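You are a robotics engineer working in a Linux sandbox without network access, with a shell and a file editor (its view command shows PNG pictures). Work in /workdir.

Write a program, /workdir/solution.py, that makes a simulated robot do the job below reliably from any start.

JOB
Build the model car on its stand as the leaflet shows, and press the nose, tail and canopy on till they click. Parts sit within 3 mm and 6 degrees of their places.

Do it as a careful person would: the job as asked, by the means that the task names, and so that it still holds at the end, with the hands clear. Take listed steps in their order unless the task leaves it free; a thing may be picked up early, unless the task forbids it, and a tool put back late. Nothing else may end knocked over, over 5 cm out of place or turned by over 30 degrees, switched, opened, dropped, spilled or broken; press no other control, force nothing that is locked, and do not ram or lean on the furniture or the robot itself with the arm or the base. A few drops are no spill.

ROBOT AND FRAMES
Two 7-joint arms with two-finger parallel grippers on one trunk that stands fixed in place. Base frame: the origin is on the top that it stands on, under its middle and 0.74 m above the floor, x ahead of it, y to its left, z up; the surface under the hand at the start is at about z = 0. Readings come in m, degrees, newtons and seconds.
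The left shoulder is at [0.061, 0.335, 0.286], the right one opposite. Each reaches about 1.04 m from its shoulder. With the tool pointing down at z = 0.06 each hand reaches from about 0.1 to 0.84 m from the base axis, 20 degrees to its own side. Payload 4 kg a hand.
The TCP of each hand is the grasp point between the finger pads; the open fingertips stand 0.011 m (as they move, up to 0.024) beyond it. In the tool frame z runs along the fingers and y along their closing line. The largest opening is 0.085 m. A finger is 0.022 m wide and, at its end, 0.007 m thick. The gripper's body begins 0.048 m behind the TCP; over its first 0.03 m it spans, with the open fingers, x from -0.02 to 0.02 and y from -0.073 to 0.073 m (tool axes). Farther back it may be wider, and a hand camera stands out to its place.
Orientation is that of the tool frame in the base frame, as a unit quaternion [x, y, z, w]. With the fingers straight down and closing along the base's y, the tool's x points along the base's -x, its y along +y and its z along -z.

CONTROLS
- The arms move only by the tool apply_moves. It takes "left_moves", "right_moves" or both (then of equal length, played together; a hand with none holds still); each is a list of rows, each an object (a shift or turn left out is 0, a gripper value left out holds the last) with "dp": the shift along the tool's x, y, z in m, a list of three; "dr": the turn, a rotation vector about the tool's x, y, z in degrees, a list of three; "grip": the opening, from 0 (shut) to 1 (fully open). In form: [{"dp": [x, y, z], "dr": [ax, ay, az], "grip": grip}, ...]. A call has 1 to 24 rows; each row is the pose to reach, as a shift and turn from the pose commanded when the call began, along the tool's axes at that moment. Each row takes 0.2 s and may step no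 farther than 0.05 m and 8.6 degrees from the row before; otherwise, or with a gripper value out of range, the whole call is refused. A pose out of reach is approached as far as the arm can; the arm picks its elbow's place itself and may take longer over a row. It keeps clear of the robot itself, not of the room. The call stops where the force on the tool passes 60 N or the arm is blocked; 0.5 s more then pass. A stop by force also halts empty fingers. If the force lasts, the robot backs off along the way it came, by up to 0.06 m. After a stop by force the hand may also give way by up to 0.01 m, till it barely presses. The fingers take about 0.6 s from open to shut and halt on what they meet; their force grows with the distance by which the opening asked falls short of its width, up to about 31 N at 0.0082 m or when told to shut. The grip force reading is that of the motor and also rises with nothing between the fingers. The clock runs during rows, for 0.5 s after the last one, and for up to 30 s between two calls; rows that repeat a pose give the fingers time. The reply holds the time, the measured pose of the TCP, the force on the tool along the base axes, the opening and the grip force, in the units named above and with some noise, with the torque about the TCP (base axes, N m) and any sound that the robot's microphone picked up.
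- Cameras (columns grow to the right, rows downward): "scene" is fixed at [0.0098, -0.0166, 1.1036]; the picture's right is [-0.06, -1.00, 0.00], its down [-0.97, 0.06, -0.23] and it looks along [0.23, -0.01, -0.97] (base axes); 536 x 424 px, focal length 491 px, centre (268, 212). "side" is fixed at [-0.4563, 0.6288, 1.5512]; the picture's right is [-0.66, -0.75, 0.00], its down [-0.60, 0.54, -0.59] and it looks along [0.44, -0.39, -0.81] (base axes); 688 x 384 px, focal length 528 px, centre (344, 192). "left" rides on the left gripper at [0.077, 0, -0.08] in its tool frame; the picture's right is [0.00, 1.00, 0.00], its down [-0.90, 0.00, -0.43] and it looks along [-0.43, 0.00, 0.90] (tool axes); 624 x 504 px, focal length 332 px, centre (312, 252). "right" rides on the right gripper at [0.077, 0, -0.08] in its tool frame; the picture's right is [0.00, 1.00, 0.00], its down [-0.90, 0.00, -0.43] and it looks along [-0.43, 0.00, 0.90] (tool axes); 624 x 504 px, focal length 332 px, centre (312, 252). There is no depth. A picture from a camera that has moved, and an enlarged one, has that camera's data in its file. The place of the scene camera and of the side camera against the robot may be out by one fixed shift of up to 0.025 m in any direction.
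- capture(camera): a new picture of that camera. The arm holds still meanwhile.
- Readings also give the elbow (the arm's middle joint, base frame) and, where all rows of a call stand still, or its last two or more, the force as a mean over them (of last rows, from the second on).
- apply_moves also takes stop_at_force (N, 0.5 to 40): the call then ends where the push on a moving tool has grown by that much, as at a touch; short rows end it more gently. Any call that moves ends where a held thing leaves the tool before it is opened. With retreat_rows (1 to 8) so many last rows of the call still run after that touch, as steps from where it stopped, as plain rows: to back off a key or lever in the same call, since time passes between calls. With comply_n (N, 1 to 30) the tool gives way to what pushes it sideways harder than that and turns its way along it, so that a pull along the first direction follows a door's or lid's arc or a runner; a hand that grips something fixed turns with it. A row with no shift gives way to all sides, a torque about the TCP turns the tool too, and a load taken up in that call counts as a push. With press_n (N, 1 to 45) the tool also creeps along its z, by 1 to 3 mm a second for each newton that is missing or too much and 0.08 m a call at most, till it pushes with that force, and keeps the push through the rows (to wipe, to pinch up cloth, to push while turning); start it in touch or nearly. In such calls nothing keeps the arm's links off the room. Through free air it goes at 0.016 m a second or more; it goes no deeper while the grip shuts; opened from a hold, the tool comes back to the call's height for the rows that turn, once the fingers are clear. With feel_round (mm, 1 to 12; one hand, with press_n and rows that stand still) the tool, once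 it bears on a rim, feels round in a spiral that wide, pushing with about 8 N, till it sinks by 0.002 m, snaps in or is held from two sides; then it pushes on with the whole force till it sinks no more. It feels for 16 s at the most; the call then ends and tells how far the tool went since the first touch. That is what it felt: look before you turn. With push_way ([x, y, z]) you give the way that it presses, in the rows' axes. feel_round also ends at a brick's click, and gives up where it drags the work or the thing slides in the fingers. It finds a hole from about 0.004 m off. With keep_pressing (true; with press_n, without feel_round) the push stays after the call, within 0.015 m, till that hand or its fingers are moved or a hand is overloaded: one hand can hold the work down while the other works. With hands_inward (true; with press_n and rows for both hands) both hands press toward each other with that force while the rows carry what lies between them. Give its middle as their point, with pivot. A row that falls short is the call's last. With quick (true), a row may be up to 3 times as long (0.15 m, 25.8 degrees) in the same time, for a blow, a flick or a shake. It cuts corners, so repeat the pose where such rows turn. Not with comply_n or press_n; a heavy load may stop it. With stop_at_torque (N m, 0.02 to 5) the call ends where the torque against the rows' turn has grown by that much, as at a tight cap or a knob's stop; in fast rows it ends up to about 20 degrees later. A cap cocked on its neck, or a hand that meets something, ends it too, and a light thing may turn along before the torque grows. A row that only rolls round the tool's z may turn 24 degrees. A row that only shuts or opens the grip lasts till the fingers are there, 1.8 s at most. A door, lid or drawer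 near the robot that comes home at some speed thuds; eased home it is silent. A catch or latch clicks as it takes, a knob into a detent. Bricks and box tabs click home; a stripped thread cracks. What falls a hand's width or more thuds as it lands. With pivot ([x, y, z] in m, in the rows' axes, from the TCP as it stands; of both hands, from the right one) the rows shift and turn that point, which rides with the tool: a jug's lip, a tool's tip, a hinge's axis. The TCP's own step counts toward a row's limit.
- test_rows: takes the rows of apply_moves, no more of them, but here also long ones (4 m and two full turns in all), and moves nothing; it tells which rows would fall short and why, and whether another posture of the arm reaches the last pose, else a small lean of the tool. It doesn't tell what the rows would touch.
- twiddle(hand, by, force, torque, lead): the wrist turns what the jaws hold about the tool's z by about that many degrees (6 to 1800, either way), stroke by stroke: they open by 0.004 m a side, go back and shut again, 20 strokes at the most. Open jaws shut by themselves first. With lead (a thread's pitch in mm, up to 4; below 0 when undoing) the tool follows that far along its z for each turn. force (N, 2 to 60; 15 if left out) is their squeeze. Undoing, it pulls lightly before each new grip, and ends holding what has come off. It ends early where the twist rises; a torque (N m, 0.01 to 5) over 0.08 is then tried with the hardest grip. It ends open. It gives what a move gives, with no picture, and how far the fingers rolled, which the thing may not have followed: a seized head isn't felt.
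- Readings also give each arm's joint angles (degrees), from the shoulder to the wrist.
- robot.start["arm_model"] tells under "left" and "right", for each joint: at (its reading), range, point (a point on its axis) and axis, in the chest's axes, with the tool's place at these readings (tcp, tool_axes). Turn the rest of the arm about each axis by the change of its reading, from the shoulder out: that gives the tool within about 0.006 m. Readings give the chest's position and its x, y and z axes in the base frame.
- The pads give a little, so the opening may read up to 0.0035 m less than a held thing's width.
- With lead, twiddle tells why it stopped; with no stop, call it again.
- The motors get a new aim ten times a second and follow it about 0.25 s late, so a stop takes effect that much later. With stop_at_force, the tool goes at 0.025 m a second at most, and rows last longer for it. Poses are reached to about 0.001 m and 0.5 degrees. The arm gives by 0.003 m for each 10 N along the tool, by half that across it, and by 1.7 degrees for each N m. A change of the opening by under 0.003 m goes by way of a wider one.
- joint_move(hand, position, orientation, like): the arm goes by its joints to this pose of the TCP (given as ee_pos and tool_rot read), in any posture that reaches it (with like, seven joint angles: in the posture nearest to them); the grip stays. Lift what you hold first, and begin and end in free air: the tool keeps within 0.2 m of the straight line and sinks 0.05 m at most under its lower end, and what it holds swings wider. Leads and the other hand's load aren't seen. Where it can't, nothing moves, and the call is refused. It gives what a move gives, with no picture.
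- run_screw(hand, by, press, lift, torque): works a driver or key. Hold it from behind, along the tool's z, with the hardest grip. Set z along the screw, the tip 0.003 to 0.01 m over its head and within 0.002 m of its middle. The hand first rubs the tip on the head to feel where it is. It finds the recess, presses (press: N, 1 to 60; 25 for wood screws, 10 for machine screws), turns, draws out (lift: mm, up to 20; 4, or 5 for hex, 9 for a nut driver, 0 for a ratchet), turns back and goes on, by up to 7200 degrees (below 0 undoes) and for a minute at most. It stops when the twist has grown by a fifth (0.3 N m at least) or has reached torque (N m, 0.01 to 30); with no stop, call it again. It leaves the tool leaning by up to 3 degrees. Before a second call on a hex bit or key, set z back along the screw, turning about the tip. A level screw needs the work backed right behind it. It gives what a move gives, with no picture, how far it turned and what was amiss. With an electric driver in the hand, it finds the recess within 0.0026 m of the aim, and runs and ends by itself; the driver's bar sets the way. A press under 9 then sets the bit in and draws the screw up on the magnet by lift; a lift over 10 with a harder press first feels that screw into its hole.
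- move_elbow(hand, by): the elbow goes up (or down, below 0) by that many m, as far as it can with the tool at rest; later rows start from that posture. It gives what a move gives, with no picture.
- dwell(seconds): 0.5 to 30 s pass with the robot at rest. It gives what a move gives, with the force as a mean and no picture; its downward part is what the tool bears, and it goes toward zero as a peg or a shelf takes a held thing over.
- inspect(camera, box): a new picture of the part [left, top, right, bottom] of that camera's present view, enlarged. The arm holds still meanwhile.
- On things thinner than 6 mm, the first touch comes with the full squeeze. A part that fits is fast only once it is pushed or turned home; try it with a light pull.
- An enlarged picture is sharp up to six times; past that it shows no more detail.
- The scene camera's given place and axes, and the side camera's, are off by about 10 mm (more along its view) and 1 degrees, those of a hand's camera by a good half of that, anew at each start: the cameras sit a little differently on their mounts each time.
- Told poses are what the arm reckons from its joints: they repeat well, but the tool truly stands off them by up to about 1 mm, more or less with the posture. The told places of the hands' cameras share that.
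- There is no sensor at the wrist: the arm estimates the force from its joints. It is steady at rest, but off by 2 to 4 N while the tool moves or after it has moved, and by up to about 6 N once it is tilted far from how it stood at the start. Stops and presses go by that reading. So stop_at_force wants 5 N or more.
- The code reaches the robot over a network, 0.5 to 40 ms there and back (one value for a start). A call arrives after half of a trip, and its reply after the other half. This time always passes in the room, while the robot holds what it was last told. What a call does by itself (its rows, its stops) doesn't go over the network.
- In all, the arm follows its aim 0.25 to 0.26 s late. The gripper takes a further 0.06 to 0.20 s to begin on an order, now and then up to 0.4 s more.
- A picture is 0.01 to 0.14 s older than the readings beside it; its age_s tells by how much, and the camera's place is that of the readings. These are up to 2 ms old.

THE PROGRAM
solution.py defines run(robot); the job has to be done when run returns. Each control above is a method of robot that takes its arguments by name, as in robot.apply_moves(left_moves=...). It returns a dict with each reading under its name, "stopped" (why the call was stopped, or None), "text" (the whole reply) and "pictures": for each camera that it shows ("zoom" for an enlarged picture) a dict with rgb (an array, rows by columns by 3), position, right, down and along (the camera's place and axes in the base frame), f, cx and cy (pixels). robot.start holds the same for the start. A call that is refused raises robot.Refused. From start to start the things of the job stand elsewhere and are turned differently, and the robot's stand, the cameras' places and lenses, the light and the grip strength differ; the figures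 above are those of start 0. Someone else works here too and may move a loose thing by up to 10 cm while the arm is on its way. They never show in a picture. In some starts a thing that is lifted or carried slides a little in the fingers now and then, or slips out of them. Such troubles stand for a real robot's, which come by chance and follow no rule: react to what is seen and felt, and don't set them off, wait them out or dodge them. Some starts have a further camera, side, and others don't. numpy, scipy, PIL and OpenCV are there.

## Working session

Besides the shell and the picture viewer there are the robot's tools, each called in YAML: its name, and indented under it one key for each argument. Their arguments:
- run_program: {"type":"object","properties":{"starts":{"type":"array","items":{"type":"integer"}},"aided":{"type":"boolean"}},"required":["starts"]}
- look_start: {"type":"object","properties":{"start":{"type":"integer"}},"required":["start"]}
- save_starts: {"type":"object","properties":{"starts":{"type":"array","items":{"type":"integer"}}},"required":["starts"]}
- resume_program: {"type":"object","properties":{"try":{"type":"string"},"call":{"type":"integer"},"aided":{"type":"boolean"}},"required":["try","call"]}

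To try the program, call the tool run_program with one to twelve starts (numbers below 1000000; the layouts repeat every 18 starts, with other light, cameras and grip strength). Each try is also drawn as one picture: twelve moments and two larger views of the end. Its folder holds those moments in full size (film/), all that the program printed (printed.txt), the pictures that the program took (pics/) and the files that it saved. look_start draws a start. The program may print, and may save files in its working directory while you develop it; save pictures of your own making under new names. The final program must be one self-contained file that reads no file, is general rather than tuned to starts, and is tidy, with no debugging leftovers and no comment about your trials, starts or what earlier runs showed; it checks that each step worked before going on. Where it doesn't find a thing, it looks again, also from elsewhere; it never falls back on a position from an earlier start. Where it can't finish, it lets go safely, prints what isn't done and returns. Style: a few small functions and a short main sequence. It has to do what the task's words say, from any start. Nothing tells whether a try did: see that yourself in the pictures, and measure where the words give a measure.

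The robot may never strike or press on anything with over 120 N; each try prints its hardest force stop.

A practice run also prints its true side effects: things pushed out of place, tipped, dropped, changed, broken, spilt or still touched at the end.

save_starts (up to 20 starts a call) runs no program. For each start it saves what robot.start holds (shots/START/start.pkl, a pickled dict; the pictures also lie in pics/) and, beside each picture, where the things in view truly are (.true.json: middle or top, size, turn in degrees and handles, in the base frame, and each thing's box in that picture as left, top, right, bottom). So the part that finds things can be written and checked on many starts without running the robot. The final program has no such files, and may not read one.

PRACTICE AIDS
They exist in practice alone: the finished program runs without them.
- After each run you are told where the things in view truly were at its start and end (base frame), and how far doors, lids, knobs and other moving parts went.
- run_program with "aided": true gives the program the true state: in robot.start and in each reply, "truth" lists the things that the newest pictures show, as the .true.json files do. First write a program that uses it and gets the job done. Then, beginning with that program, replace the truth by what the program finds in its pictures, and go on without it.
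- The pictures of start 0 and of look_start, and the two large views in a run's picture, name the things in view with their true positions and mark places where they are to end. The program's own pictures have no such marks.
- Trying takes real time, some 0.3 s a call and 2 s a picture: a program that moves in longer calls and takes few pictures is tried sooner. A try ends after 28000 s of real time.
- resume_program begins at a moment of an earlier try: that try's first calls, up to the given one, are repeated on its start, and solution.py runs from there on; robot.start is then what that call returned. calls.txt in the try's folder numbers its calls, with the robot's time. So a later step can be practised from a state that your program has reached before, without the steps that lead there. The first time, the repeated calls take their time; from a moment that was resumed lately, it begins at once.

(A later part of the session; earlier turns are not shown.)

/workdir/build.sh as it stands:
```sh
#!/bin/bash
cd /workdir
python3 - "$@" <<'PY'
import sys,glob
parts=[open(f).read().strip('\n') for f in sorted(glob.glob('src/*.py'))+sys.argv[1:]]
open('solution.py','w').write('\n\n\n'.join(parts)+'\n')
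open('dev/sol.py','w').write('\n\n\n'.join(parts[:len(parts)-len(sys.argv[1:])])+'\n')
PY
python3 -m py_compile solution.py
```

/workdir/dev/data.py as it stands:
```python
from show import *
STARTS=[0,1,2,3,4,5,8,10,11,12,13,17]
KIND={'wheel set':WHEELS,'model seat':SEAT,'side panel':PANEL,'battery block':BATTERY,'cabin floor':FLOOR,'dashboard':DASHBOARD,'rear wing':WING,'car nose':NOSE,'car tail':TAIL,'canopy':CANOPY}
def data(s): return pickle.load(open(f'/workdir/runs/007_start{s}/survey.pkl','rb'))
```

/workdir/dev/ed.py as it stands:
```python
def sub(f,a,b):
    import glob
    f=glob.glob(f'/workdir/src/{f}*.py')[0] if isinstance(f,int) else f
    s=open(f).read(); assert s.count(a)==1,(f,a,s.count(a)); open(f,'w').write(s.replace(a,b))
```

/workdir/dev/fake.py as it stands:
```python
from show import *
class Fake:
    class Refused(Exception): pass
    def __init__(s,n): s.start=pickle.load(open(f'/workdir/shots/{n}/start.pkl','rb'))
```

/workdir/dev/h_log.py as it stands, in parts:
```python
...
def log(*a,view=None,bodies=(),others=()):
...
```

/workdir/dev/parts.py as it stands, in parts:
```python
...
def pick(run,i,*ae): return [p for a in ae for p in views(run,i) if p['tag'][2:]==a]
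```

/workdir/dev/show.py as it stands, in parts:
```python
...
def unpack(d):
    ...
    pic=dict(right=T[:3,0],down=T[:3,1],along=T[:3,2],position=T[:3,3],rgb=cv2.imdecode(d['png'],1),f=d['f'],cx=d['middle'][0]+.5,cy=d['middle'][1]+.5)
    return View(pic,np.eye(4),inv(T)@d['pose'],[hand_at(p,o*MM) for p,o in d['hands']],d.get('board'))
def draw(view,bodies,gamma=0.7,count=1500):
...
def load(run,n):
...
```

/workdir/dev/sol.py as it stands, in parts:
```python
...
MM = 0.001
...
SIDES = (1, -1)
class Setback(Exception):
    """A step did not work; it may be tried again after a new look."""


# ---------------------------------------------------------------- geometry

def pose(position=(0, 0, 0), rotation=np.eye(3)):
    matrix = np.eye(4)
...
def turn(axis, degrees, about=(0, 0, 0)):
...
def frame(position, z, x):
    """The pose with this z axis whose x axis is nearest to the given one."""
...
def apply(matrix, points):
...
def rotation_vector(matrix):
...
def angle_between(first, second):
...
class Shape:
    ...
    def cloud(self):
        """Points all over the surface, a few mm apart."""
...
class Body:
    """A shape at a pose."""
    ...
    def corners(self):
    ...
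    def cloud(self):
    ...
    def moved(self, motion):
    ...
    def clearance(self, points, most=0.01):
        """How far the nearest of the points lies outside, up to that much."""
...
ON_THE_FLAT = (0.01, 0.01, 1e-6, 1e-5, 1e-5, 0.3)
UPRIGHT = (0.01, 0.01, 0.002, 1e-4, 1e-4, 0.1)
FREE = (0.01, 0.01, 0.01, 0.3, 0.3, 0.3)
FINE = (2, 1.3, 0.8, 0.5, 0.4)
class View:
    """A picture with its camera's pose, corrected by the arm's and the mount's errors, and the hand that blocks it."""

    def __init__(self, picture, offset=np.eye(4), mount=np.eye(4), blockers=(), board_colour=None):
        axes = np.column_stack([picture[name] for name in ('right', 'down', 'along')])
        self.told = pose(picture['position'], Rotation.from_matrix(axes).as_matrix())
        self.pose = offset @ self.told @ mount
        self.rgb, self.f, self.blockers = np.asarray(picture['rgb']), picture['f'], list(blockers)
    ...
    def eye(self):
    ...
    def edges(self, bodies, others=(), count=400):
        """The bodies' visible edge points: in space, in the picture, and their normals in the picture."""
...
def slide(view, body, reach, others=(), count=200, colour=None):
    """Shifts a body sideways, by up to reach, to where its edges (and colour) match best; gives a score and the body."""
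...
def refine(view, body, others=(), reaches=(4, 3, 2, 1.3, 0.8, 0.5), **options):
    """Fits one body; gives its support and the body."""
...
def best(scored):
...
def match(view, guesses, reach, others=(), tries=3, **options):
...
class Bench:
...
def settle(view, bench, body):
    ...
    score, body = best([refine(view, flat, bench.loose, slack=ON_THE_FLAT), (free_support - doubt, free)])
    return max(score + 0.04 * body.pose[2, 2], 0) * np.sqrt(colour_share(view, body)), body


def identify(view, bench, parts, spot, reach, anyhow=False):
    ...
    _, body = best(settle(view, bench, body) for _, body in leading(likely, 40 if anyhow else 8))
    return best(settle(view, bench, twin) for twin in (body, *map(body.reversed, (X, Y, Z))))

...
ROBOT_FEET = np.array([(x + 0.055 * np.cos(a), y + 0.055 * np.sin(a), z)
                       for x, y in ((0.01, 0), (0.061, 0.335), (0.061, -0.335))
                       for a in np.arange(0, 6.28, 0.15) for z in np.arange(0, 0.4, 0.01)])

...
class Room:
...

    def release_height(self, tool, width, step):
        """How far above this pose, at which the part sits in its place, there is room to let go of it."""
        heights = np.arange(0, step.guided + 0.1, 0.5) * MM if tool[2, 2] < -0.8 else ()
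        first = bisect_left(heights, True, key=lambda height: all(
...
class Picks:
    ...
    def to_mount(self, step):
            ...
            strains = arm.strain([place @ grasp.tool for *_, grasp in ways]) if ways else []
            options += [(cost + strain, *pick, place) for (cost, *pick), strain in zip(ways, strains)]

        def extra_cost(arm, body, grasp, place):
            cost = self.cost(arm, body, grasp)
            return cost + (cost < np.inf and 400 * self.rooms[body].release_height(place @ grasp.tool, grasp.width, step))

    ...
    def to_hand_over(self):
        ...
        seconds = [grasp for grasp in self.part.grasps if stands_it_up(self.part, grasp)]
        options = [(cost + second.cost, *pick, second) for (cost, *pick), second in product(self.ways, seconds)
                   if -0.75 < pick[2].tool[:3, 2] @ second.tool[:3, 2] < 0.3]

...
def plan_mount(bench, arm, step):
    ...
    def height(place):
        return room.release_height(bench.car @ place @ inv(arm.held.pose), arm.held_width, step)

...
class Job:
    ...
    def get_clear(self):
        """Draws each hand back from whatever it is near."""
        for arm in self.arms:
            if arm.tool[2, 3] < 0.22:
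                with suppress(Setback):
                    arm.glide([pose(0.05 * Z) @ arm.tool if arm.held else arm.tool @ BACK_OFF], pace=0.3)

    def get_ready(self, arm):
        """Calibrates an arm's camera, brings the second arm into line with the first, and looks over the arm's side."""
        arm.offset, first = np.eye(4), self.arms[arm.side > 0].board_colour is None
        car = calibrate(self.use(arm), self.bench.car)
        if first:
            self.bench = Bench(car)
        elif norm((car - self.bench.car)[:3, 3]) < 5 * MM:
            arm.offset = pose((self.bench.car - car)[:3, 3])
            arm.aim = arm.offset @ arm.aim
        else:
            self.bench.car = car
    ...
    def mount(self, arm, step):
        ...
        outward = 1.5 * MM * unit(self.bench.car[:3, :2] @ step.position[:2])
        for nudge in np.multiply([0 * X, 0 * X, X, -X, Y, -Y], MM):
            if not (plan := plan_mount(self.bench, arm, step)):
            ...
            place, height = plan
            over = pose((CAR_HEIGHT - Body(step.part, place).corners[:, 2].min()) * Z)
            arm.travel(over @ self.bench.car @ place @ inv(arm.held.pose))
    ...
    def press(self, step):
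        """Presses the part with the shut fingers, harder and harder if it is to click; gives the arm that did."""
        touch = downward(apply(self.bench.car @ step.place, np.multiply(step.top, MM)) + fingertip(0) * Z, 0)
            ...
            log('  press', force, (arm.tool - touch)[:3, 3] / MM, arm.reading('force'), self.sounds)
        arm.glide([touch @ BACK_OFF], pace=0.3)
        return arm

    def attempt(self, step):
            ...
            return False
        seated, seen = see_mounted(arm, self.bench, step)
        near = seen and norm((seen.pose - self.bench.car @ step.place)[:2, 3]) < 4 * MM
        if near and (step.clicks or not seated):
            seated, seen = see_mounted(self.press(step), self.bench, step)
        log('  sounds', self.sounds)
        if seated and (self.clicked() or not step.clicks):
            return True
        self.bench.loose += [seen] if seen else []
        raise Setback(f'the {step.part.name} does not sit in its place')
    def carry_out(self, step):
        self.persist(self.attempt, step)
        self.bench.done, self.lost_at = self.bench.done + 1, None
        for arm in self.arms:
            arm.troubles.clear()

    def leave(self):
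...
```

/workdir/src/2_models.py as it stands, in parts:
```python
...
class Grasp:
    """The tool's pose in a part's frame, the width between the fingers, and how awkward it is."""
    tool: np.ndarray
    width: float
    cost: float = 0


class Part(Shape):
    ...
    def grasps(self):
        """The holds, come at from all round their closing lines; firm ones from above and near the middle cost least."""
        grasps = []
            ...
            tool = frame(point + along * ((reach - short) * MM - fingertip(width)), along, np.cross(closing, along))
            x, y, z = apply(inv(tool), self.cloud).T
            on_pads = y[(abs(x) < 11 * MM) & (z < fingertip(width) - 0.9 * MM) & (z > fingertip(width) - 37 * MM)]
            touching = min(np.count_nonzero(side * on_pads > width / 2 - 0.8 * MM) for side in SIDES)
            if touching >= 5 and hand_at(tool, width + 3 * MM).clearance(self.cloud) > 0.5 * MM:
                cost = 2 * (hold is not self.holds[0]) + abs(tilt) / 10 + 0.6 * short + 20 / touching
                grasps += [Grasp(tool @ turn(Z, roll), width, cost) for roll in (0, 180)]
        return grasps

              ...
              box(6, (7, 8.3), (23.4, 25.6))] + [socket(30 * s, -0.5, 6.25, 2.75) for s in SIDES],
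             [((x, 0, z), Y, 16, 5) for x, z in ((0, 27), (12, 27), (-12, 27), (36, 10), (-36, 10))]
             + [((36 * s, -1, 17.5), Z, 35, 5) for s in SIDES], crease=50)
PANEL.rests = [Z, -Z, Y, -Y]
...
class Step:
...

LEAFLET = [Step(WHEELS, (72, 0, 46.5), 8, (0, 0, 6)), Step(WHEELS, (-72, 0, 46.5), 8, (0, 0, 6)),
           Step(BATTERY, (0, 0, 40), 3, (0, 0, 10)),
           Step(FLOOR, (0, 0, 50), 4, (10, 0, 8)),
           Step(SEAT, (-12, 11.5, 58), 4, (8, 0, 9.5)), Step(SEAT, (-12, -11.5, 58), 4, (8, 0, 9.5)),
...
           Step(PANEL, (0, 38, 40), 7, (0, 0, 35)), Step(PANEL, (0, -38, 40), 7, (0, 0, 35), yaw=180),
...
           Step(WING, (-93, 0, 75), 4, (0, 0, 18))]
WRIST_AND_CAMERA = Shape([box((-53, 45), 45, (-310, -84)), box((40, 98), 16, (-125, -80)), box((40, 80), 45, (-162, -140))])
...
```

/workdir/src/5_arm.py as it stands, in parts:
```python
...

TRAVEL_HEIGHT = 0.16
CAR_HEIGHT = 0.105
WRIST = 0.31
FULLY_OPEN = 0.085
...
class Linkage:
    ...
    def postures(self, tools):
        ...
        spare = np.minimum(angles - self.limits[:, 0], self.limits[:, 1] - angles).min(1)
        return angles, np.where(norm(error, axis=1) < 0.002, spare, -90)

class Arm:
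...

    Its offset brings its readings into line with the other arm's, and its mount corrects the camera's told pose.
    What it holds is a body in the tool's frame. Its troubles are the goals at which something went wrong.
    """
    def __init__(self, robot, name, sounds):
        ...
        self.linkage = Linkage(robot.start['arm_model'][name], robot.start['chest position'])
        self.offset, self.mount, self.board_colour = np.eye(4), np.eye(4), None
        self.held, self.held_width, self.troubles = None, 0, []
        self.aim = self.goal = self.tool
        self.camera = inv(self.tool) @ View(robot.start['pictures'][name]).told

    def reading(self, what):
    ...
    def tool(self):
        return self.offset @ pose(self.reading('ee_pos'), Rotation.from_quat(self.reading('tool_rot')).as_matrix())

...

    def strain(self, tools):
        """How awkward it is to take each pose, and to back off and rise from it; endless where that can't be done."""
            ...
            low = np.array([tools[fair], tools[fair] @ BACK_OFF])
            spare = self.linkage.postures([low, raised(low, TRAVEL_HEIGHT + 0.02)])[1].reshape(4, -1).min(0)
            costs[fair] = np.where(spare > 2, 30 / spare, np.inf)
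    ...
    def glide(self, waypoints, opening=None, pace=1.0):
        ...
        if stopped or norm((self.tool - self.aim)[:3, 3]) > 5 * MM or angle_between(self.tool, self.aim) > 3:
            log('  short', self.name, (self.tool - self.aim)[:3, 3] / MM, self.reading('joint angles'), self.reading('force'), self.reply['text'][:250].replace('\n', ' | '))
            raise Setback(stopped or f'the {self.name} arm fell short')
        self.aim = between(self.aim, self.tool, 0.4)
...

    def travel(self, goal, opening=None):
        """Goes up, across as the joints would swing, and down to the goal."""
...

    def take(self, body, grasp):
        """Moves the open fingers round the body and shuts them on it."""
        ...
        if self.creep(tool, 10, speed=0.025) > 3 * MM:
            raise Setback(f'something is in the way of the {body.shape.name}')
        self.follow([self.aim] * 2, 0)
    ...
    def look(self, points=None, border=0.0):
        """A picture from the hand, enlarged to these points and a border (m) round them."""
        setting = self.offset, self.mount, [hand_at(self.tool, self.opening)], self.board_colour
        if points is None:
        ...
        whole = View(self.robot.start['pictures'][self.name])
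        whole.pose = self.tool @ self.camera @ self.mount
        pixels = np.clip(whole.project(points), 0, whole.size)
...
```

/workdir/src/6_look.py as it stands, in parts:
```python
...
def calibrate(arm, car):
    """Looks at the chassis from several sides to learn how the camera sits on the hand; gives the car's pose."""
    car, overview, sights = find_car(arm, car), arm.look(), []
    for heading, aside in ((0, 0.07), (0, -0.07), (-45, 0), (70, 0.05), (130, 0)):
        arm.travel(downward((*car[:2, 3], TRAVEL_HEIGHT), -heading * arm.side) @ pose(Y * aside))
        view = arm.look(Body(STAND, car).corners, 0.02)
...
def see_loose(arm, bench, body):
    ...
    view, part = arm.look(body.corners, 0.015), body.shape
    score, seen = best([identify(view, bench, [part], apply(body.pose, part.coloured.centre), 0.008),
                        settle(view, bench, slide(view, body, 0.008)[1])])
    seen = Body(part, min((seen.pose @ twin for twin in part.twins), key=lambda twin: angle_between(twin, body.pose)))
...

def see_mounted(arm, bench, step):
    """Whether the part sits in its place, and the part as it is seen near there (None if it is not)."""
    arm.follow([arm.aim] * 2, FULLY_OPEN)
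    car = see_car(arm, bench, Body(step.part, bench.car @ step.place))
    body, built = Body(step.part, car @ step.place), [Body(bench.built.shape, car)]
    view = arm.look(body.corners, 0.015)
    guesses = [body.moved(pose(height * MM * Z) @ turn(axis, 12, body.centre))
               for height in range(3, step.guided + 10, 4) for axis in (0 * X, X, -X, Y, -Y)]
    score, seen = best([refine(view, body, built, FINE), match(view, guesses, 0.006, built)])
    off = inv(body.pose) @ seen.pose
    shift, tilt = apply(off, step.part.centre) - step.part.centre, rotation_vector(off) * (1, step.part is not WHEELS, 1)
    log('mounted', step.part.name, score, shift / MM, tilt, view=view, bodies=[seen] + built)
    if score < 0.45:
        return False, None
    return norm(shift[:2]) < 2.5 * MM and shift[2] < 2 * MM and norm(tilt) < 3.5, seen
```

View /workdir/v/a.png

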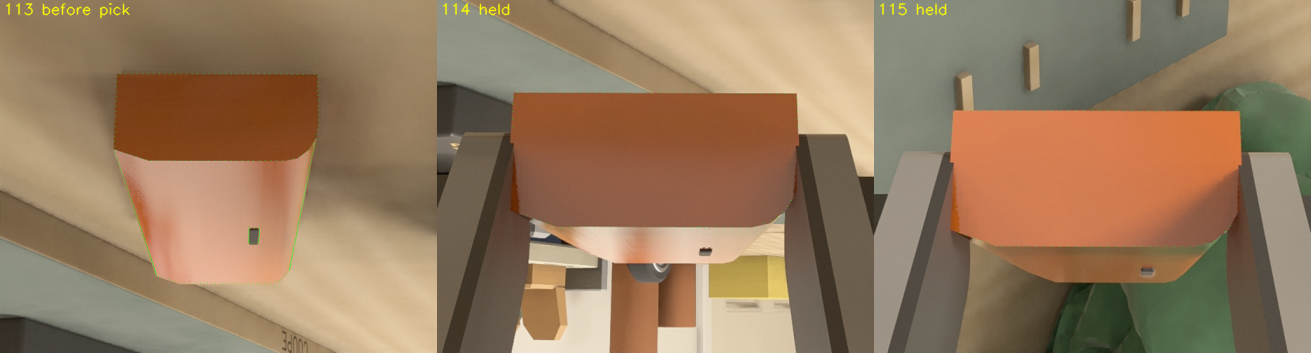

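```bash
cd /workdir && PYTHONPATH=dev python3 - <<'EOF'
from ed import sub
# grasps
sub(2,'''    """The tool's pose in a part's frame, the width between the fingers, and how awkward it is."""
    tool: np.ndarray
    width: float
    cost: float = 0
''','''    """The tool's pose in a part's frame, the width between the fingers, and a cost for how weakly it holds."""
    tool: np.ndarray
    width: float
    cost: float = 0
''')
sub(2,'''"""The holds, come at from all round their closing lines; firm ones from above and near the middle cost least."""''','''"""The holds, come at from all round their closing lines; wide contact near the part's middle costs least."""''')
sub(2,'''            x, y, z = apply(inv(tool), self.cloud).T
            on_pads = y[(abs(x) < 11 * MM) & (z < fingertip(width) - 0.9 * MM) & (z > fingertip(width) - 37 * MM)]
            touching = min(np.count_nonzero(side * on_pads > width / 2 - 0.8 * MM) for side in SIDES)
            if touching >= 5 and hand_at(tool, width + 3 * MM).clearance(self.cloud) > 0.5 * MM:
                cost = 2 * (hold is not self.holds[0]) + abs(tilt) / 10 + 0.6 * short + 20 / touching
''','''            x, y, z = apply(inv(tool), self.cloud).T
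            within = (abs(x) < 11 * MM) & (z < fingertip(width) - 0.9 * MM) & (z > fingertip(width) - 37 * MM)
            touched = min((self.cloud[within & (side * y > width / 2 - 0.8 * MM)] for side in SIDES), key=len)
            if len(touched) >= 5 and hand_at(tool, width + 3 * MM).clearance(self.cloud) > 0.5 * MM:
                lever = norm(np.cross(touched.mean(0) - self.centre, closing))
                cost = 1.5 * (hold is not self.holds[0]) + 0.4 * short + (20 + 2 * lever / MM) / len(touched)
''')
sub(2,'''for x, z in ((0, 27), (12, 27), (-12, 27), (36, 10), (-36, 10))]
             + [((36 * s, -1, 17.5), Z, 35, 5) for s in SIDES], crease=50)''','''for x, z in ((0, 27), (12, 27), (-12, 27), (12, 6), (-12, 6), (30, 8), (-30, 8))]
             + [((x, -1, 17.5), Z, 35, 5) for x in (0, 16, -16, 30, -30)], crease=50)''')
sub(2,'''LEAFLET = [Step(WHEELS, (72, 0, 46.5), 8, (0, 0, 6)), Step(WHEELS, (-72, 0, 46.5), 8, (0, 0, 6)),
           Step(BATTERY, (0, 0, 40), 3, (0, 0, 10)),
           Step(FLOOR, (0, 0, 50), 4, (10, 0, 8)),
           Step(SEAT, (-12, 11.5, 58), 4, (8, 0, 9.5)), Step(SEAT, (-12, -11.5, 58), 4, (8, 0, 9.5)),
           Step(DASHBOARD, (32, 0, 58), 4, (0, -8, 15)),
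           Step(PANEL, (0, 38, 40), 7, (0, 0, 35)), Step(PANEL, (0, -38, 40), 7, (0, 0, 35), yaw=180),
           Step(NOSE, (50, 0, 40), 9, (33, 0, 33), clicks=True), Step(TAIL, (-50, 0, 40), 9, (-35, 0, 35), clicks=True),
           Step(CANOPY, (0, 0, 67.4), 4.5, (-3, 0, 30), clicks=True),
           Step(WING, (-93, 0, 75), 4, (0, 0, 18))]''','''LEAFLET = [Step(WHEELS, (72, 0, 46.5), 9, (-3, 0, 6)), Step(WHEELS, (-72, 0, 46.5), 9, (3, 0, 6)),
           Step(BATTERY, (0, 0, 40), 3.5, (0, 0, 10)),
           Step(FLOOR, (0, 0, 50), 4.5, (10, 0, 8)),
           Step(SEAT, (-12, 11.5, 58), 4.5, (10, 0, 9.5)), Step(SEAT, (-12, -11.5, 58), 4.5, (10, 0, 9.5)),
           Step(DASHBOARD, (32, 0, 58), 5, (0, -6, 15)),
           Step(PANEL, (0, 38, 40), 8, (0, 0, 35)), Step(PANEL, (0, -38, 40), 8, (0, 0, 35), yaw=180),
           Step(NOSE, (50, 0, 40), 10, (33, 0, 33), clicks=True), Step(TAIL, (-50, 0, 40), 10, (-35, 0, 35), clicks=True),
           Step(CANOPY, (0, 0, 67.4), 6, (-3, 0, 30), clicks=True),
           Step(WING, (-93, 0, 75), 4.5, (0, 0, 18))]''')
# search
sub(4,"    return max(score + 0.04 * body.pose[2, 2], 0) * np.sqrt(colour_share(view, body)), body\n",'''    return max(score + 0.02 * body.pose[2, 2], 0) * np.sqrt(colour_share(view, body)), body


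def likeliest(view, scored):
    """Of scored poses of one part, that which explains the most edges, such as those of the holes in its underside."""
    return max(scored, key=lambda entry: (entry[0] - 0.3) * len(view.edges([entry[1]], count=5000)[0]))
''')
sub(4,"    return best(settle(view, bench, twin) for twin in (body, *map(body.reversed, (X, Y, Z))))","    return likeliest(view, [settle(view, bench, twin) for twin in (body, *map(body.reversed, (X, Y, Z)))])")
sub(6,'''    score, seen = best([identify(view, bench, [part], apply(body.pose, part.coloured.centre), 0.008),
                        settle(view, bench, slide(view, body, 0.008)[1])])''','''    score, seen = likeliest(view, [identify(view, bench, [part], apply(body.pose, part.coloured.centre), 0.008),
                                   settle(view, bench, slide(view, body, 0.008)[1])])''')
s=open('src/6_look.py').read(); s=s[:s.index('def see_mounted')]+'''def see_mounted(arm, bench, step):
    """How far beside its place the part is if it may be fully down, and the part as seen near there (None if it is not)."""
    arm.follow([arm.aim] * 2, FULLY_OPEN)
    car = see_car(arm, bench, Body(step.part, bench.car @ step.place))
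    body, built = Body(step.part, car @ step.place), [Body(bench.built.shape, car)]
    view = arm.look(body.corners, 0.015)
    down_score, down = best([refine(view, body, built, FINE, slack=SEATED), match(view, [body], 0.004, built, slack=SEATED)])
    guesses = [body.moved(pose(height * MM * Z) @ turn(axis, 12, body.centre))
               for height in np.arange(3, step.guided + 10, 4) for axis in (0 * X, X, -X, Y, -Y)]
    free_score, free = match(view, guesses, 0.006, built)
    score, seen = best([(down_score, down), (free_score - 0.1, free)])
    log('mounted', step.part.name, down_score, (down.centre - body.centre) / MM, rotation_vector(inv(body.pose) @ down.pose), free_score, (free.centre - body.centre) / MM, view=view, bodies=[seen] + built)
    if score < 0.42:
        return np.inf, None
    square = seen is down and angle_between(body.pose, down.pose) < 4
    return norm((down.centre - body.centre)[:2]) if square else np.inf, seen
'''
open('src/6_look.py','w').write(s)
sub(3,"UPRIGHT = ","SEATED = (0.01, 0.01, 2e-4, 0.003, 0.003, 0.1)\nUPRIGHT = ")
sub(6,"    car, overview, sights = find_car(arm, car), arm.look(), []\n","    car, overview, sights = find_car(arm, car), arm.look(), []\n    arm.shift_readings((overview.told - arm.tool @ CAMERA)[:3, 3])\n")
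sub(6,"(*car[:2, 3], TRAVEL_HEIGHT)","(*car[:2, 3], 0.16)")
sub(3,"offset=np.eye(4), mount","offset=(0, 0, 0), mount")
sub(3,"self.pose = offset @ self.told","self.pose = pose(offset) @ self.told")
# arm
sub(5,"TRAVEL_HEIGHT = 0.16\nCAR_HEIGHT = 0.105\n","CAMERA = frame((0.077, 0, -0.08), np.array([-0.43, 0, 0.903]), Y)\nCOLUMNS = np.array([(0.01, 0), (0.061, 0.335), (0.061, -0.335)])\n")
sub(5,'''        return angles, np.where(norm(error, axis=1) < 0.002, spare, -90)''','''        spans = np.linspace(wrists, (wrists + self.pivots[0]) / 2, 8)[..., None, :2]
        others = COLUMNS[norm(COLUMNS - self.pivots[0, :2], axis=1) > 0.1]
        clear = norm(spans - others, axis=-1).min((0, 2)) > 0.125
        return angles, np.where(clear & (norm(error, axis=1) < 0.002), spare, -90)''')
sub(5,'''    Its offset brings its readings into line with the other arm's, and its mount corrects the camera's told pose.
    What it holds is a body in the tool's frame. Its troubles are the goals at which something went wrong.''','''    Its offsets bring the told places of its tool and camera into line with each other and with the other arm's,
    and its mount corrects how the camera sits. What it holds is a body in the tool's frame. It travels above
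    the skyline. Its troubles are the goals at which something went wrong.''')
sub(5,'''        self.offset, self.mount, self.board_colour = np.eye(4), np.eye(4), None
        self.held, self.held_width, self.troubles = None, 0, []
        self.aim = self.goal = self.tool
        self.camera = inv(self.tool) @ View(robot.start['pictures'][name]).told
''','''        self.tool_offset, self.camera_offset, self.mount, self.board_colour = np.zeros(3), np.zeros(3), np.eye(4), None
        self.held, self.held_width, self.skyline, self.troubles = None, 0, 0.1, []
        self.aim = self.goal = self.tool
''')
sub(5,'''        return self.offset @ pose(self.reading('ee_pos'), Rotation''','''        return pose(self.reading('ee_pos') + self.tool_offset, Rotation''')
sub(5,'''    def strain(self''','''    def shift_readings(self, shift):
        self.tool_offset, self.aim = self.tool_offset + shift, pose(shift) @ self.aim

    def strain(self''')
sub(5,"raised(low, TRAVEL_HEIGHT + 0.02)","raised(low, 0.17)")
s=open('src/5_arm.py').read(); a=s.index("    def travel("); b=s.index("    def take(")
s=s[:a]+'''    def aloft(self, tools):
        """The poses, raised till the hand and what it holds are above the skyline."""
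        lowest = (np.array(tools)[..., 2, :3] @ self.held.corners.T).min(-1) if self.held else -0.05
        return raised(tools, self.skyline - np.minimum(lowest, -0.03))

    def travel(self, goal, opening=None):
        """Goes up, across as the joints would swing, and down to the goal. If that is barred, goes by the joints."""
        self.goal, (start, end) = goal, self.aloft([self.aim, goal])
        first, last = self.linkage.postures([start, end])[0]
        across = self.linkage.forward(np.radians(np.linspace(first, last, 12)))[0]
        across[:, 2, 3] = np.linspace(start[2, 3], end[2, 3], 12)
        across[:, 0, 3] = np.minimum(across[:, 0, 3], max(start[0, 3], end[0, 3], 0.35))
        try:
            if np.abs(first - self.reading('joint angles')).max() < 100:
                return self.glide([start, *self.aloft(across[1:-1]), end, goal], opening)
            self.glide([pose(0.05 * Z) @ start])
        except OutOfReach:
            pass
        log('  swing', first, self.reading('joint angles'))
        self.swing(pose(0.05 * Z) @ end, last)
        return self.glide([goal], opening)

    def swing(self, goal, angles):
        """Changes the arm's posture on the way to the goal."""
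        self.reply = self.call(self.robot.joint_move, hand=self.name, position=(goal[:3, 3] - self.tool_offset).tolist(),
                               orientation=Rotation.from_matrix(goal[:3, :3]).as_quat().tolist(), like=angles.tolist())
        if stopped := self.arrive(goal):
            raise Setback(stopped)

'''+s[b:]
open('src/5_arm.py','w').write(s)
sub(1,'''after a new look."""
''','''after a new look."""


class OutOfReach(Setback):
    """The arm could not follow its rows, though nothing stopped it."""
''')
sub(5,'''            raise Setback(stopped or f'the {self.name} arm fell short')''','''            raise Setback(stopped) if self.reply['stopped'] else OutOfReach(f'the {self.name} arm fell short')''')
sub(5,"self.reply['text'][:250].replace('\\n', ' | '))","[l for l in self.reply['text'].splitlines() if 'reach' in l])")
sub(5,"setting = self.offset, self.mount","setting = self.camera_offset, self.mount")
sub(5,"self.tool @ self.camera @ self.mount","self.tool @ CAMERA @ self.mount")
sub(5,'''            raise Setback(f'something is in the way''','''            log('  short', (inv(tool) @ self.tool)[:3, 3] / MM, self.reading('joint angles'), self.reading('force'))
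            raise Setback(f'something is in the way''')
# plan
sub(7,"for x, y in ((0.01, 0), (0.061, 0.335), (0.061, -0.335))\n                       for a","for x, y in COLUMNS for a")
sub(7,'''    def release_height(self, tool, width, step):
        """How far above this pose, at which the part sits in its place, there is room to let go of it."""
        heights = np.arange(0, step.guided + 0.1, 0.5) * MM''','''    def release_height(self, tool, width, most):
        """How far above this pose, at which a part sits in its place, there is room to let go; endless if over most (mm)."""
        heights = np.arange(0, most + 0.1, 0.5) * MM''')
sub(7,"grasp.width, step))","grasp.width, step.guided - 1.5))")
sub(7,"arm.held_width, step)","arm.held_width, step.guided)")
sub(7,'''            options += [(cost + strain, *pick, place) for''','''            options += [(cost + strain + 6 * np.arccos(-0.999 * pick[2].tool[2, 2]), *pick, place) for''')
sub(7,'''        options = [(cost + second.cost, *pick, second) for (cost, *pick), second in product(self.ways, seconds)
                   if''','''        firm = [way for way in self.ways if way[3].cost < 9]
        options = [(cost + second.cost + 8 * (1 + second.tool[2, 2]), *pick, second)
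                   for (cost, *pick), second in product(firm, seconds) if''')
# job
sub(8,'''        arm.offset, first = np.eye(4), self.arms[arm.side > 0].board_colour is None
        car = calibrate(self.use(arm), self.bench.car)
        if first:
            self.bench = Bench(car)
        elif norm((car - self.bench.car)[:3, 3]) < 5 * MM:
            arm.offset = pose((self.bench.car - car)[:3, 3])
            arm.aim = arm.offset @ arm.aim
''','''        arm.camera_offset = np.zeros(3)
        car = calibrate(self.use(arm), self.bench.car)
        if self.arms[arm.side > 0].board_colour is None:
            self.bench = Bench(car)
        elif norm(offset := (self.bench.car - car)[:3, 3]) < 5 * MM:
            arm.camera_offset = offset
            arm.shift_readings(offset)
''')
sub(8,"[0 * X, 0 * X, X, -X, Y, -Y]","[0 * X, 0 * X, X - Y, Y - X]")
sub(8,"(CAR_HEIGHT - Body","(arm.skyline - Body")
sub(8,"harder and harder if it is to click; gives the arm that did.","harder and harder if it is to click; gives how high it then stands.")
sub(8,'''        arm.glide([touch @ BACK_OFF], pace=0.3)
        return arm
''','''        proud = (arm.tool - touch)[2, 3]
        arm.glide([touch @ BACK_OFF], pace=0.3)
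        return proud
''')
sub(8,'''        seated, seen = see_mounted(arm, self.bench, step)
        near = seen and norm((seen.pose - self.bench.car @ step.place)[:2, 3]) < 4 * MM
        if near and (step.clicks or not seated):
            seated, seen = see_mounted(self.press(step), self.bench, step)
        log('  sounds', self.sounds)
        if seated and (self.clicked() or not step.clicks):
            return True
''','''        aside, seen = see_mounted(arm, self.bench, step)
        if aside < 1.1 * MM and not step.clicks:
            return True
        if seen and norm((seen.pose - self.bench.car @ step.place)[:2, 3]) < 5 * MM:
            proud = self.press(step)
            aside, seen = see_mounted(self.working, self.bench, step)
            log('  pressed', proud / MM, self.sounds)
            if proud < 2 * MM and aside < 2.6 * MM and (self.clicked() or not step.clicks):
                return True
''')
sub(8,'''        self.persist(self.attempt, step)
        self.bench.done, self.lost_at = self.bench.done + 1, None
        for arm in self.arms:
            arm.troubles.clear()
''','''        for arm in self.arms:
            arm.skyline, arm.troubles = self.bench.built.corners[:, 2].max() + 0.015, []
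        self.persist(self.attempt, step)
        self.bench.done, self.lost_at = self.bench.done + 1, None
''')
sub('dev/show.py',"View(pic,np.eye(4),inv","View(pic,(0,0,0),inv")
EOF
./build.sh dev/h_log.py; cat dev/t_find.py; cd dev; (OMP_NUM_THREADS=1 python3 t_plan.py 0 1 2 3 4 5 > /tmp/a.txt 2>&1 &) ; OMP_NUM_THREADS=1 python3 t_plan.py 8 10 11 12 13 17 > /tmp/b.txt 2>&1; sleep 8; cat /tmp/a.txt /tmp/b.txt | tr '|' '\n' | grep -E "^[0-9]|UP|HAND|SHIFT|NONE|Error|/[0-9][0-9]|/[89]" | tr '\n' '|' | sed -E 's/\|([0-9]+ [0-9]+s)/\n\1/g'
```

```text
from data import *
import time
from multiprocessing import Pool
def bcol(v,car): return np.median(colours_at(v,apply(car,np.array(list(product(range(-160,161,8),range(-100,121,8),[12])))*MM)[np.array([abs(x)>140 or abs(y)>76 for x,y in product(range(-160,161,8),range(-100,121,8))])]),0)
def err(b,t): return norm(b.centre-t['centre'])/MM, (0 if b.shape is WHEELS else np.degrees(np.arccos(np.clip(b.pose[2,2],-1,1)))-t['tilt']), (np.degrees(np.arctan2(b.pose[1,0],b.pose[0,0]))-t['yaw']+(180 if b.shape is PANEL else 0)+90)%(180 if b.shape.reversible else 360)-90
def one(s):
    d=data(s); out=[]; found=[]; t0=time.time(); B={}; n=0
    for w in d['views']:
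        v=unpack(w['wide']); car=w['car']
        if w['arm'] not in B: B[w['arm']]=bcol(v,car)
        v.board_colour=B[w['arm']]
        for colour in list(PALETTE)[1:]:
            tried=[]
            while True:
                missing=[p for p in KIND.values() if p.colour==colour and sum(b.shape is p for b in found)<sum(st.part is p for st in LEAFLET)]
                P=[(sp,L) for sp,L in patches(v,colour,found+[Body(STAND,car),Body(CHASSIS,car)]) if abs(sp[1]-v.eye[1])<0.19 and 0.05<sp[0]<car[0,3]+0.22 and all(norm(sp-q)>0.008 for q in tried)]
                if not P or not missing: break
                sp,L=P[0]; tried.append(sp); n+=1
                t,z=min(w['zooms'],key=lambda z:norm(z[0]['centre']-sp),default=(None,None))
                real=t is not None and norm(t['centre']-sp)<0.045
                z=unpack(z) if real else v; z.board_colour=v.board_colour
                sc,b=identify(z,car,missing,sp,0.008+0.15*L,found)
                e=err(b,t) if real else (99,0,0); ok=real and KIND[t['name']] is b.shape and e[0]<4 and abs(e[1])<4 and abs(e[2])<4
                if not ok or sc<0.6: out.append(f"{s} {'ok ' if ok else 'BAD'} {colour} {sp[:2].round(2)} {b.shape.name} {sc:.2f} | {t['name'] if real else None} {np.round(e)}")
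                if sc>0.45: found.append(b)
    out.append(f'{s} found {len(found)} zooms {n} {time.time()-t0:.0f}s')
    return out
def close(s):
    d=data(s); out=[]; B={w['arm']:bcol(unpack(w['wide']),w['car']) for w in d['views'][::2]}
    for t,p in d['close']:
        v=unpack(p); part=KIND[t['name']]; c=np.array(t['centre']); t0=time.time()
        k=0 if c[1]>d['views'][0]['car'][1,3] else 2; v.board_colour=B[d['views'][k]['arm']]
        sc,b=identify(v,d['views'][k]['car'],[part],c,0.02)
        out.append((s,t,sc,b.pose,p,time.time()-t0))
    return out
if __name__=='__main__':
    if sys.argv[1]=='wide':
        for o in Pool(2).map(one,STARTS): print('\n'.join(o))
    else:
        res=sum(Pool(2).map(close,STARTS),[]); pickle.dump(res,open('close.pkl','wb'))
        for n in KIND:
            r=[(s,sc,err(Body(KIND[n],P),t),dt) for s,t,sc,P,_,dt in res if t['name']==n]
            print(n,'t%.1f'%np.mean([x[3] for x in r]),'score',np.percentile([x[1] for x in r],[0,20,50]).round(2),' '.join('%d:%.2f%s'%(s,sc,np.round(e)) for s,sc,e,_ in r if e[0]>2.6 or abs(e[1])>2 or abs(e[2])>2))
NameError: name 'TRAVEL_HEIGHT' is not defined
8 11s wheel:l0/2 h6 | side :NONE!! | nose:UPr15/4 down1 l17/4 h0 |NameError: name 'TRAVEL_HEIGHT' is not defined|
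```

```bash
cd /workdir && PYTHONPATH=dev python3 - <<'EOF'
from ed import sub
sub(7,"aside, TRAVEL_HEIGHT)","aside, 0.15)")
EOF
./build.sh dev/h_log.py; cat > dev/plans.sh <<'EOF'
cd /workdir/dev; OMP_NUM_THREADS=1 python3 t_plan.py 0 1 2 3 4 5 > /tmp/a.txt 2>&1 & OMP_NUM_THREADS=1 python3 t_plan.py 8 10 11 12 13 17 > /tmp/b.txt 2>&1; wait; cat /tmp/a.txt /tmp/b.txt | tr '|' '\n' | grep -E "^[0-9]|UP|HAND|SHIFT|NONE|Error|/[0-9][0-9]|/[89]" | tr '\n' '|' | sed -E 's/\|([0-9]+ [0-9]+s)/\n\1/g'; echo
EOF
bash dev/plans.sh; cd dev; cat > /tmp/c.py <<'EOF'
import sys; sys.path.insert(0,'/workdir/dev')
from t_plan import *
job=make(8); B=job.bench; print(B.car[:3,3])
for b in B.loose: print(b.shape.name,b.centre,round(np.degrees(np.arctan2(b.pose[1,0],b.pose[0,0]))),b.pose[2,:3])
EOF
python3 /tmp/c.py
```

```text
0 12s wheel:l15/2 h7.5 | seat:NONE!! | side :HANDr150/4>30/1 down1 l0/1 h5.5 | canop:l15/8 h4 
1 5s wheel:l0/2 h6 | tail:NONE!! | canop:r15/13 h4 
2 8s wheel:l0/2 h6 | cabin:UPl45/9 down1 l0/2 h0 | seat:HANDl120/4>18/1 h0 | dashb:r15/8 h2.5 | nose:UPl0/2 down1 l17/4 h0 
3 9s wheel:l0/2 h6 | seat:UPl45/7 down1 l23/1 h0 
4 8s wheel:r15/2 h7.5 | batte:l15/8 h1.5 | side :UPr45/3 down1 r15/2 h6 | canop:r15/8 h4 
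5 8s wheel:l0/2 h6 | seat:SHIFTl76/3 down0 UPl62/3 down1 l18/1 h0 
8 12s wheel:l0/2 h6 | side :NONE!! | nose:UPr15/4 down1 l17/4 h0 
10 15s wheel:l0/2 h6 | seat:HANDr105/4>18/1 down1 r18/1 h0 | seat:SHIFTl76/6 down0 SHIFTl76/3 down0 SHIFTl76/3 down0 SHIFTl76/3 down0 LOOP!! | canop:UPr45/6 down1 r0/2 h4 
11 8s wheel:l0/2 h6 | seat:UPl62/4 down1 l18/1 h0 | canop:UPr45/6 down1 r0/2 h4 
12 7s wheel:l0/2 h6 | dashb:r30/10 h3.5 | side :HANDr90/3>15/3 down1 l0/1 h5.5 
13 8s wheel:l0/2 h6 | seat:UPl48/2 down1 r18/1 h0 | rear :HANDr180/3>45/1 down1 r0/1 h0
17 7s wheel:l0/2 h6 | seat:NONE!! | side :HANDl90/4>0/2 down1 l0/1 h5.5 | nose:UPr45/3 down1 l17/4 h0 | canop:r15/13 h4 |
[ 0.256 -0.045  0.   ]
wheel set [0.409 0.342 0.029] -103 [0. 0. 1.]
side panel [0.385 0.076 0.03 ] 148 [0. 0. 1.]
wheel set [0.092 0.2   0.017] 125 [-0.  0.  1.]
side panel [0.106 0.024 0.018] 100 [-0.  0.  1.]
battery block [0.384 0.202 0.017] 66 [-0.  0.  1.]
cabin floor [0.262 0.239 0.02 ] -23 [ 0. -0.  1.]
dashboard [0.277 0.366 0.018] -173 [0.051 0.372 0.927]
seat [ 0.35  -0.105  0.027] -108 [ 0. -0.  1.]
seat [ 0.417 -0.06   0.027] 145 [0. 0. 1.]
rear wing [ 0.388 -0.341  0.021] 5 [-0.  0.  1.]
nose [ 0.279 -0.229  0.03 ] -1 [ 0. -0.  1.]
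tail [ 0.371 -0.254  0.034] -90 [-0.01   0.003  1.   ]
canopy [ 0.286 -0.448  0.027] 153 [ 0.12  -0.216  0.969]
```

```bash
cd /workdir && cat > dev/h_exp.py <<'EOF'
def run(robot):
    global COLUMNS
    job=Job(robot); L,R=job.arms
    job.park(L); job.park(R)
    C=COLUMNS.copy(); COLUMNS=COLUMNS+5
    rng=np.random.default_rng(0); out=[]
    arm=R; arm.travel(downward((0.35,-0.05,0.16),0))
    while len(out)<260:
        p=np.array([rng.uniform(.08,.3),rng.uniform(-.25,.36),0.03]); a=rng.uniform(0,6.28)
        t=pose(p)@turn((np.cos(a),np.sin(a),0),rng.uniform(0,62))@downward((0,0,0),rng.uniform(-180,180))
        q,sp=arm.linkage.postures(t)
        if sp[0]<10: continue
        w=p-WRIST*t[:3,2]; spans=np.vstack([np.linspace(w,arm.linkage.pivots[0],40),np.linspace(w,p,20)])[:,None,:2]
        d=norm(spans-C[:2],axis=-1).min(0)
        if d.min()>0.16 or d.min()<0.06: continue
        steps=inv(arm.aim)@np.array([raised(t,.16),t])
        try: r=robot.test_rows(right_moves=[{'dp': s[:3, 3].tolist(), 'dr': rotation_vector(s).tolist()} for s in steps])['text']
        except robot.Refused as e: r='REF '+str(e)
        out.append((t,q[0],d,r))
    _pk.dump(out,open('reach.pkl','wb'))
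    log(L.reading('joint angles'),L.reading('elbow')); robot.capture(camera='side')
EOF
./build.sh dev/h_log.py dev/h_exp.py
```

```text
(no output)
```

run_program:
  starts: [0]
  aided: true

```text
start 0: the program ran to its end; ended at 28 s after 266 calls; force stops 0; side effects: none; picture: runs/011_start0/film.png
truly, at the start (base frame, m): wheel set middle [0.213, 0.174, 0.024], turned 70.0 degrees; model seat middle [0.414, -0.031, 0.027], turned -96.0 degrees; side panel middle [0.457, -0.156, 0.03], turned -144.0 degrees; wheel set middle [0.319, 0.339, 0.018], turned 87.0 degrees; model seat middle [0.167, -0.194, 0.009], turned 66.0 degrees; side panel middle [0.148, -0.065, 0.018], turned -115.0 degrees; battery block middle [0.456, 0.071, 0.017], turned 100.0 degrees; cabin floor middle [0.381, 0.094, 0.02], turned -87.0 degrees; dashboard middle [0.143, 0.008, 0.01], turned 99.0 degrees; rear wing middle [0.383, -0.425, 0.021], turned 111.0 degrees; car nose middle [0.208, -0.319, 0.03], turned 84.0 degrees; car tail middle [0.434, -0.526, 0.027], turned 94.0 degrees; canopy middle [0.207, -0.424, 0.027], turned -101.0 degrees; car leaflet middle [0.624, -0.053, 0.133], turned -92.0 degrees; orange t-shirt middle [0.615, -0.452, 0.044], its own corners (two of the hem, then the upper outer ends) [[0.521, -0.46, 0.003], [0.626, -0.433, 0.002], [0.534, -0.581, 0.012], [0.546, -0.392, 0.001]], the middle of its top edge [0.725, -0.484, 0.004], 12% lying open; green t-shirt middle [0.626, 0.279, 0.046], its own corners (two of the hem, then the upper outer ends) [[0.725, 0.237, 0.002], [0.693, 0.255, 0.002], [0.723, 0.319, 0.031], [0.722, 0.305, 0.004]], the middle of its top edge [0.568, 0.301, 0.079], 13% lying open
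truly, at the end (base frame, m): wheel set middle [0.213, 0.174, 0.024], turned 70.0 degrees; model seat middle [0.414, -0.031, 0.027], turned -96.0 degrees; side panel middle [0.457, -0.156, 0.03], turned -144.0 degrees; wheel set middle [0.319, 0.339, 0.018], turned 87.0 degrees; model seat middle [0.167, -0.194, 0.009], turned 66.0 degrees; side panel middle [0.148, -0.065, 0.018], turned -115.0 degrees; battery block middle [0.456, 0.071, 0.017], turned 100.0 degrees; cabin floor middle [0.381, 0.094, 0.02], turned -87.0 degrees; dashboard middle [0.143, 0.008, 0.01], turned 99.0 degrees; rear wing middle [0.383, -0.425, 0.021], turned 111.0 degrees; car nose middle [0.208, -0.319, 0.03], turned 84.0 degrees; car tail middle [0.434, -0.526, 0.027], turned 94.0 degrees; canopy middle [0.207, -0.424, 0.027], turned -101.0 degrees; chassis stand middle [0.305, -0.095, 0.04], turned -90.0 degrees; coupe board middle [0.345, -0.095, 0.008], turned -90.0 degrees; car leaflet middle [0.624, -0.053, 0.133], turned -92.0 degrees
```

```bash
cd /workdir && cat > /tmp/c.py <<'EOF'
import pickle,re,collections,numpy as np
o=pickle.load(open('/workdir/runs/011_start0/reach.pkl','rb'))
c=collections.Counter(re.sub(r'-?[\d.]+','#',r)[:330] for *_,r in o)
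for k,n in c.most_common(7): print(n,k)
EOF
python3 /tmp/c.py
```

```text
187 every row is in reach
20 right hand would fall short: row #, # (row #: the arm would meet the robot's body; short by # m and # degrees; another posture of the arm reaches the last pose)
11 right hand would fall short: row #, # (row #: the arm would meet the robot's body; short by # m and # degrees; no clear posture reaches the last pose from here; it does with the tool turned by [#, #, #] degrees about the base axes)
10 right hand would fall short: row #, # (row #: the arm would meet the other arm; short by # m and # degrees; no clear posture reaches the last pose from here; it does with the tool turned by [#, #, #] degrees about the base axes)
8 right hand would fall short: row #, # (row #: the arm would meet the other arm; short by # m and # degrees; no clear posture reaches the last pose from here)
6 right hand would fall short: row #, # (row #: the arm would meet the robot's body; short by # m and # degrees; no clear posture reaches the last pose from here)
4 right hand would fall short: row # (row #: the arm would meet the robot's body; short by # m and # degrees; no clear posture reaches the last pose from here; it does with the tool turned by [#, #, #] degrees about the base axes)
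```

```bash
cd /workdir && cat > /tmp/c.py <<'EOF'
import sys; sys.path.insert(0,'/workdir/dev')
from fake import *
o=pickle.load(open('/workdir/runs/011_start0/reach.pkl','rb'))
job=Job(Fake(0)); L,R=job.arms
print(R.linkage.pivots.round(3))
def bones(arm,t):
    q=arm.linkage.postures(t)[0]; T,pl,_=arm.linkage.forward(np.radians(q)); pts=[pl[0,1]*(1,1,0),pl[0,1],pl[0,3],pl[0,5],apply(t,-0.05*Z)]
    return np.vstack([np.linspace(a,b,20) for a,b in zip(pts,pts[1:])])
other=bones(L,downward((0.35,job.bench.board[1,3]+.53,.25),0))
rows=[]
for t,q,d,r in o:
    b=bones(R,t)[20:]; k=norm(b[:,:2]-(0.0,0),axis=1).argmin()
    cam=Body(WRIST_AND_CAMERA,t).cloud
    rows.append((0 if 'every row' in r else 1 if 'body' in r else 2 if 'other arm' in r else 3,norm(b[k,:2]),b[k,2],norm(b[:,None]-other,axis=2).min(),norm(cam[:,:2],axis=1).min(),norm(cam[::20,None]-other,axis=2).min()))
rows=np.array(rows)
for lo in np.arange(.06,.18,.01):
    m=(rows[:,1]>=lo)&(rows[:,1]<lo+.01)&(rows[:,0]<2); m2=(rows[:,3]>=lo)&(rows[:,3]<lo+.01)&(rows[:,0]!=1)
    print(round(lo,2),'trunk',m.sum(),(rows[m,0]==1).sum(),'z fail',np.sort(rows[m&(rows[:,0]==1),2]).round(2)[[0,-1]] if (rows[m,0]==1).any() else '','z ok',np.sort(rows[m&(rows[:,0]==0),2]).round(2)[[0,-1]] if (rows[m,0]==0).any() else '','| other',m2.sum(),(rows[m2,0]==2).sum())
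print(rows[(rows[:,0]==1)&(rows[:,1]>.105)].round(3))
EOF
python3 /tmp/c.py
```

```text
[[ 0.06  -0.33   0.158]
 [ 0.056 -0.334  0.286]
 [ 0.145 -0.406  0.463]
 [ 0.233 -0.469  0.644]
 [ 0.391 -0.334  0.625]
 [ 0.473 -0.267  0.614]
 [ 0.473 -0.267  0.447]]
0.06 trunk 6 6 z fail [0.09 0.51] z ok  | other 3 3
0.07 trunk 4 1 z fail [0.51 0.51] z ok [0.46 0.54] | other 2 2
0.08 trunk 14 6 z fail [0.08 0.54] z ok [0.24 0.55] | other 5 4
0.09 trunk 11 2 z fail [0.48 0.48] z ok [0.43 0.55] | other 5 4
0.1 trunk 18 4 z fail [0.38 0.55] z ok [0.32 0.56] | other 7 5
0.11 trunk 22 5 z fail [0.44 0.54] z ok [0.2  0.56] | other 3 1
0.12 trunk 17 1 z fail [0.07 0.07] z ok [0.25 0.56] | other 9 2
0.13 trunk 25 4 z fail [0.42 0.54] z ok [0.06 0.57] | other 6 0
0.14 trunk 24 3 z fail [0.41 0.52] z ok [0.06 0.57] | other 17 0
0.15 trunk 25 1 z fail [0.41 0.41] z ok [0.05 0.58] | other 9 1
0.16 trunk 28 4 z fail [0.08 0.58] z ok [0.06 0.58] | other 14 0
0.17 trunk 17 3 z fail [0.45 0.56] z ok [0.05 0.56] | other 10 0
[[1.    0.119 0.522 0.103 0.158 0.056]
 [1.    0.152 0.415 0.182 0.156 0.127]
 [1.    0.162 0.551 0.333 0.111 0.286]
 [1.    0.195 0.359 0.119 0.281 0.077]
 [1.    0.182 0.419 0.097 0.279 0.066]
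 [1.    0.122 0.071 0.331 0.084 0.256]
 [1.    0.115 0.437 0.106 0.127 0.05 ]
 [1.    0.112 0.482 0.18  0.108 0.142]
 [1.    0.161 0.078 0.286 0.073 0.241]
 [1.    0.139 0.461 0.319 0.051 0.274]
 [1.    0.175 0.5   0.103 0.188 0.081]
 [1.    0.167 0.492 0.134 0.266 0.06 ]
 [1.    0.184 0.467 0.097 0.241 0.066]
 [1.    0.116 0.545 0.237 0.119 0.173]
 [1.    0.108 0.449 0.086 0.221 0.025]
 [1.    0.172 0.448 0.244 0.133 0.198]
 [1.    0.137 0.432 0.15  0.168 0.095]
 [1.    0.109 0.379 0.089 0.284 0.048]
 [1.    0.175 0.561 0.206 0.2   0.152]
 [1.    0.133 0.545 0.239 0.099 0.189]
 [1.    0.169 0.58  0.23  0.159 0.169]
 [1.    0.111 0.527 0.231 0.113 0.185]
 [1.    0.142 0.502 0.167 0.257 0.085]
 [1.    0.141 0.408 0.111 0.325 0.071]
 [1.    0.148 0.517 0.092 0.192 0.055]
 [1.    0.134 0.416 0.138 0.303 0.053]
 [1.    0.191 0.41  0.106 0.277 0.087]]
```

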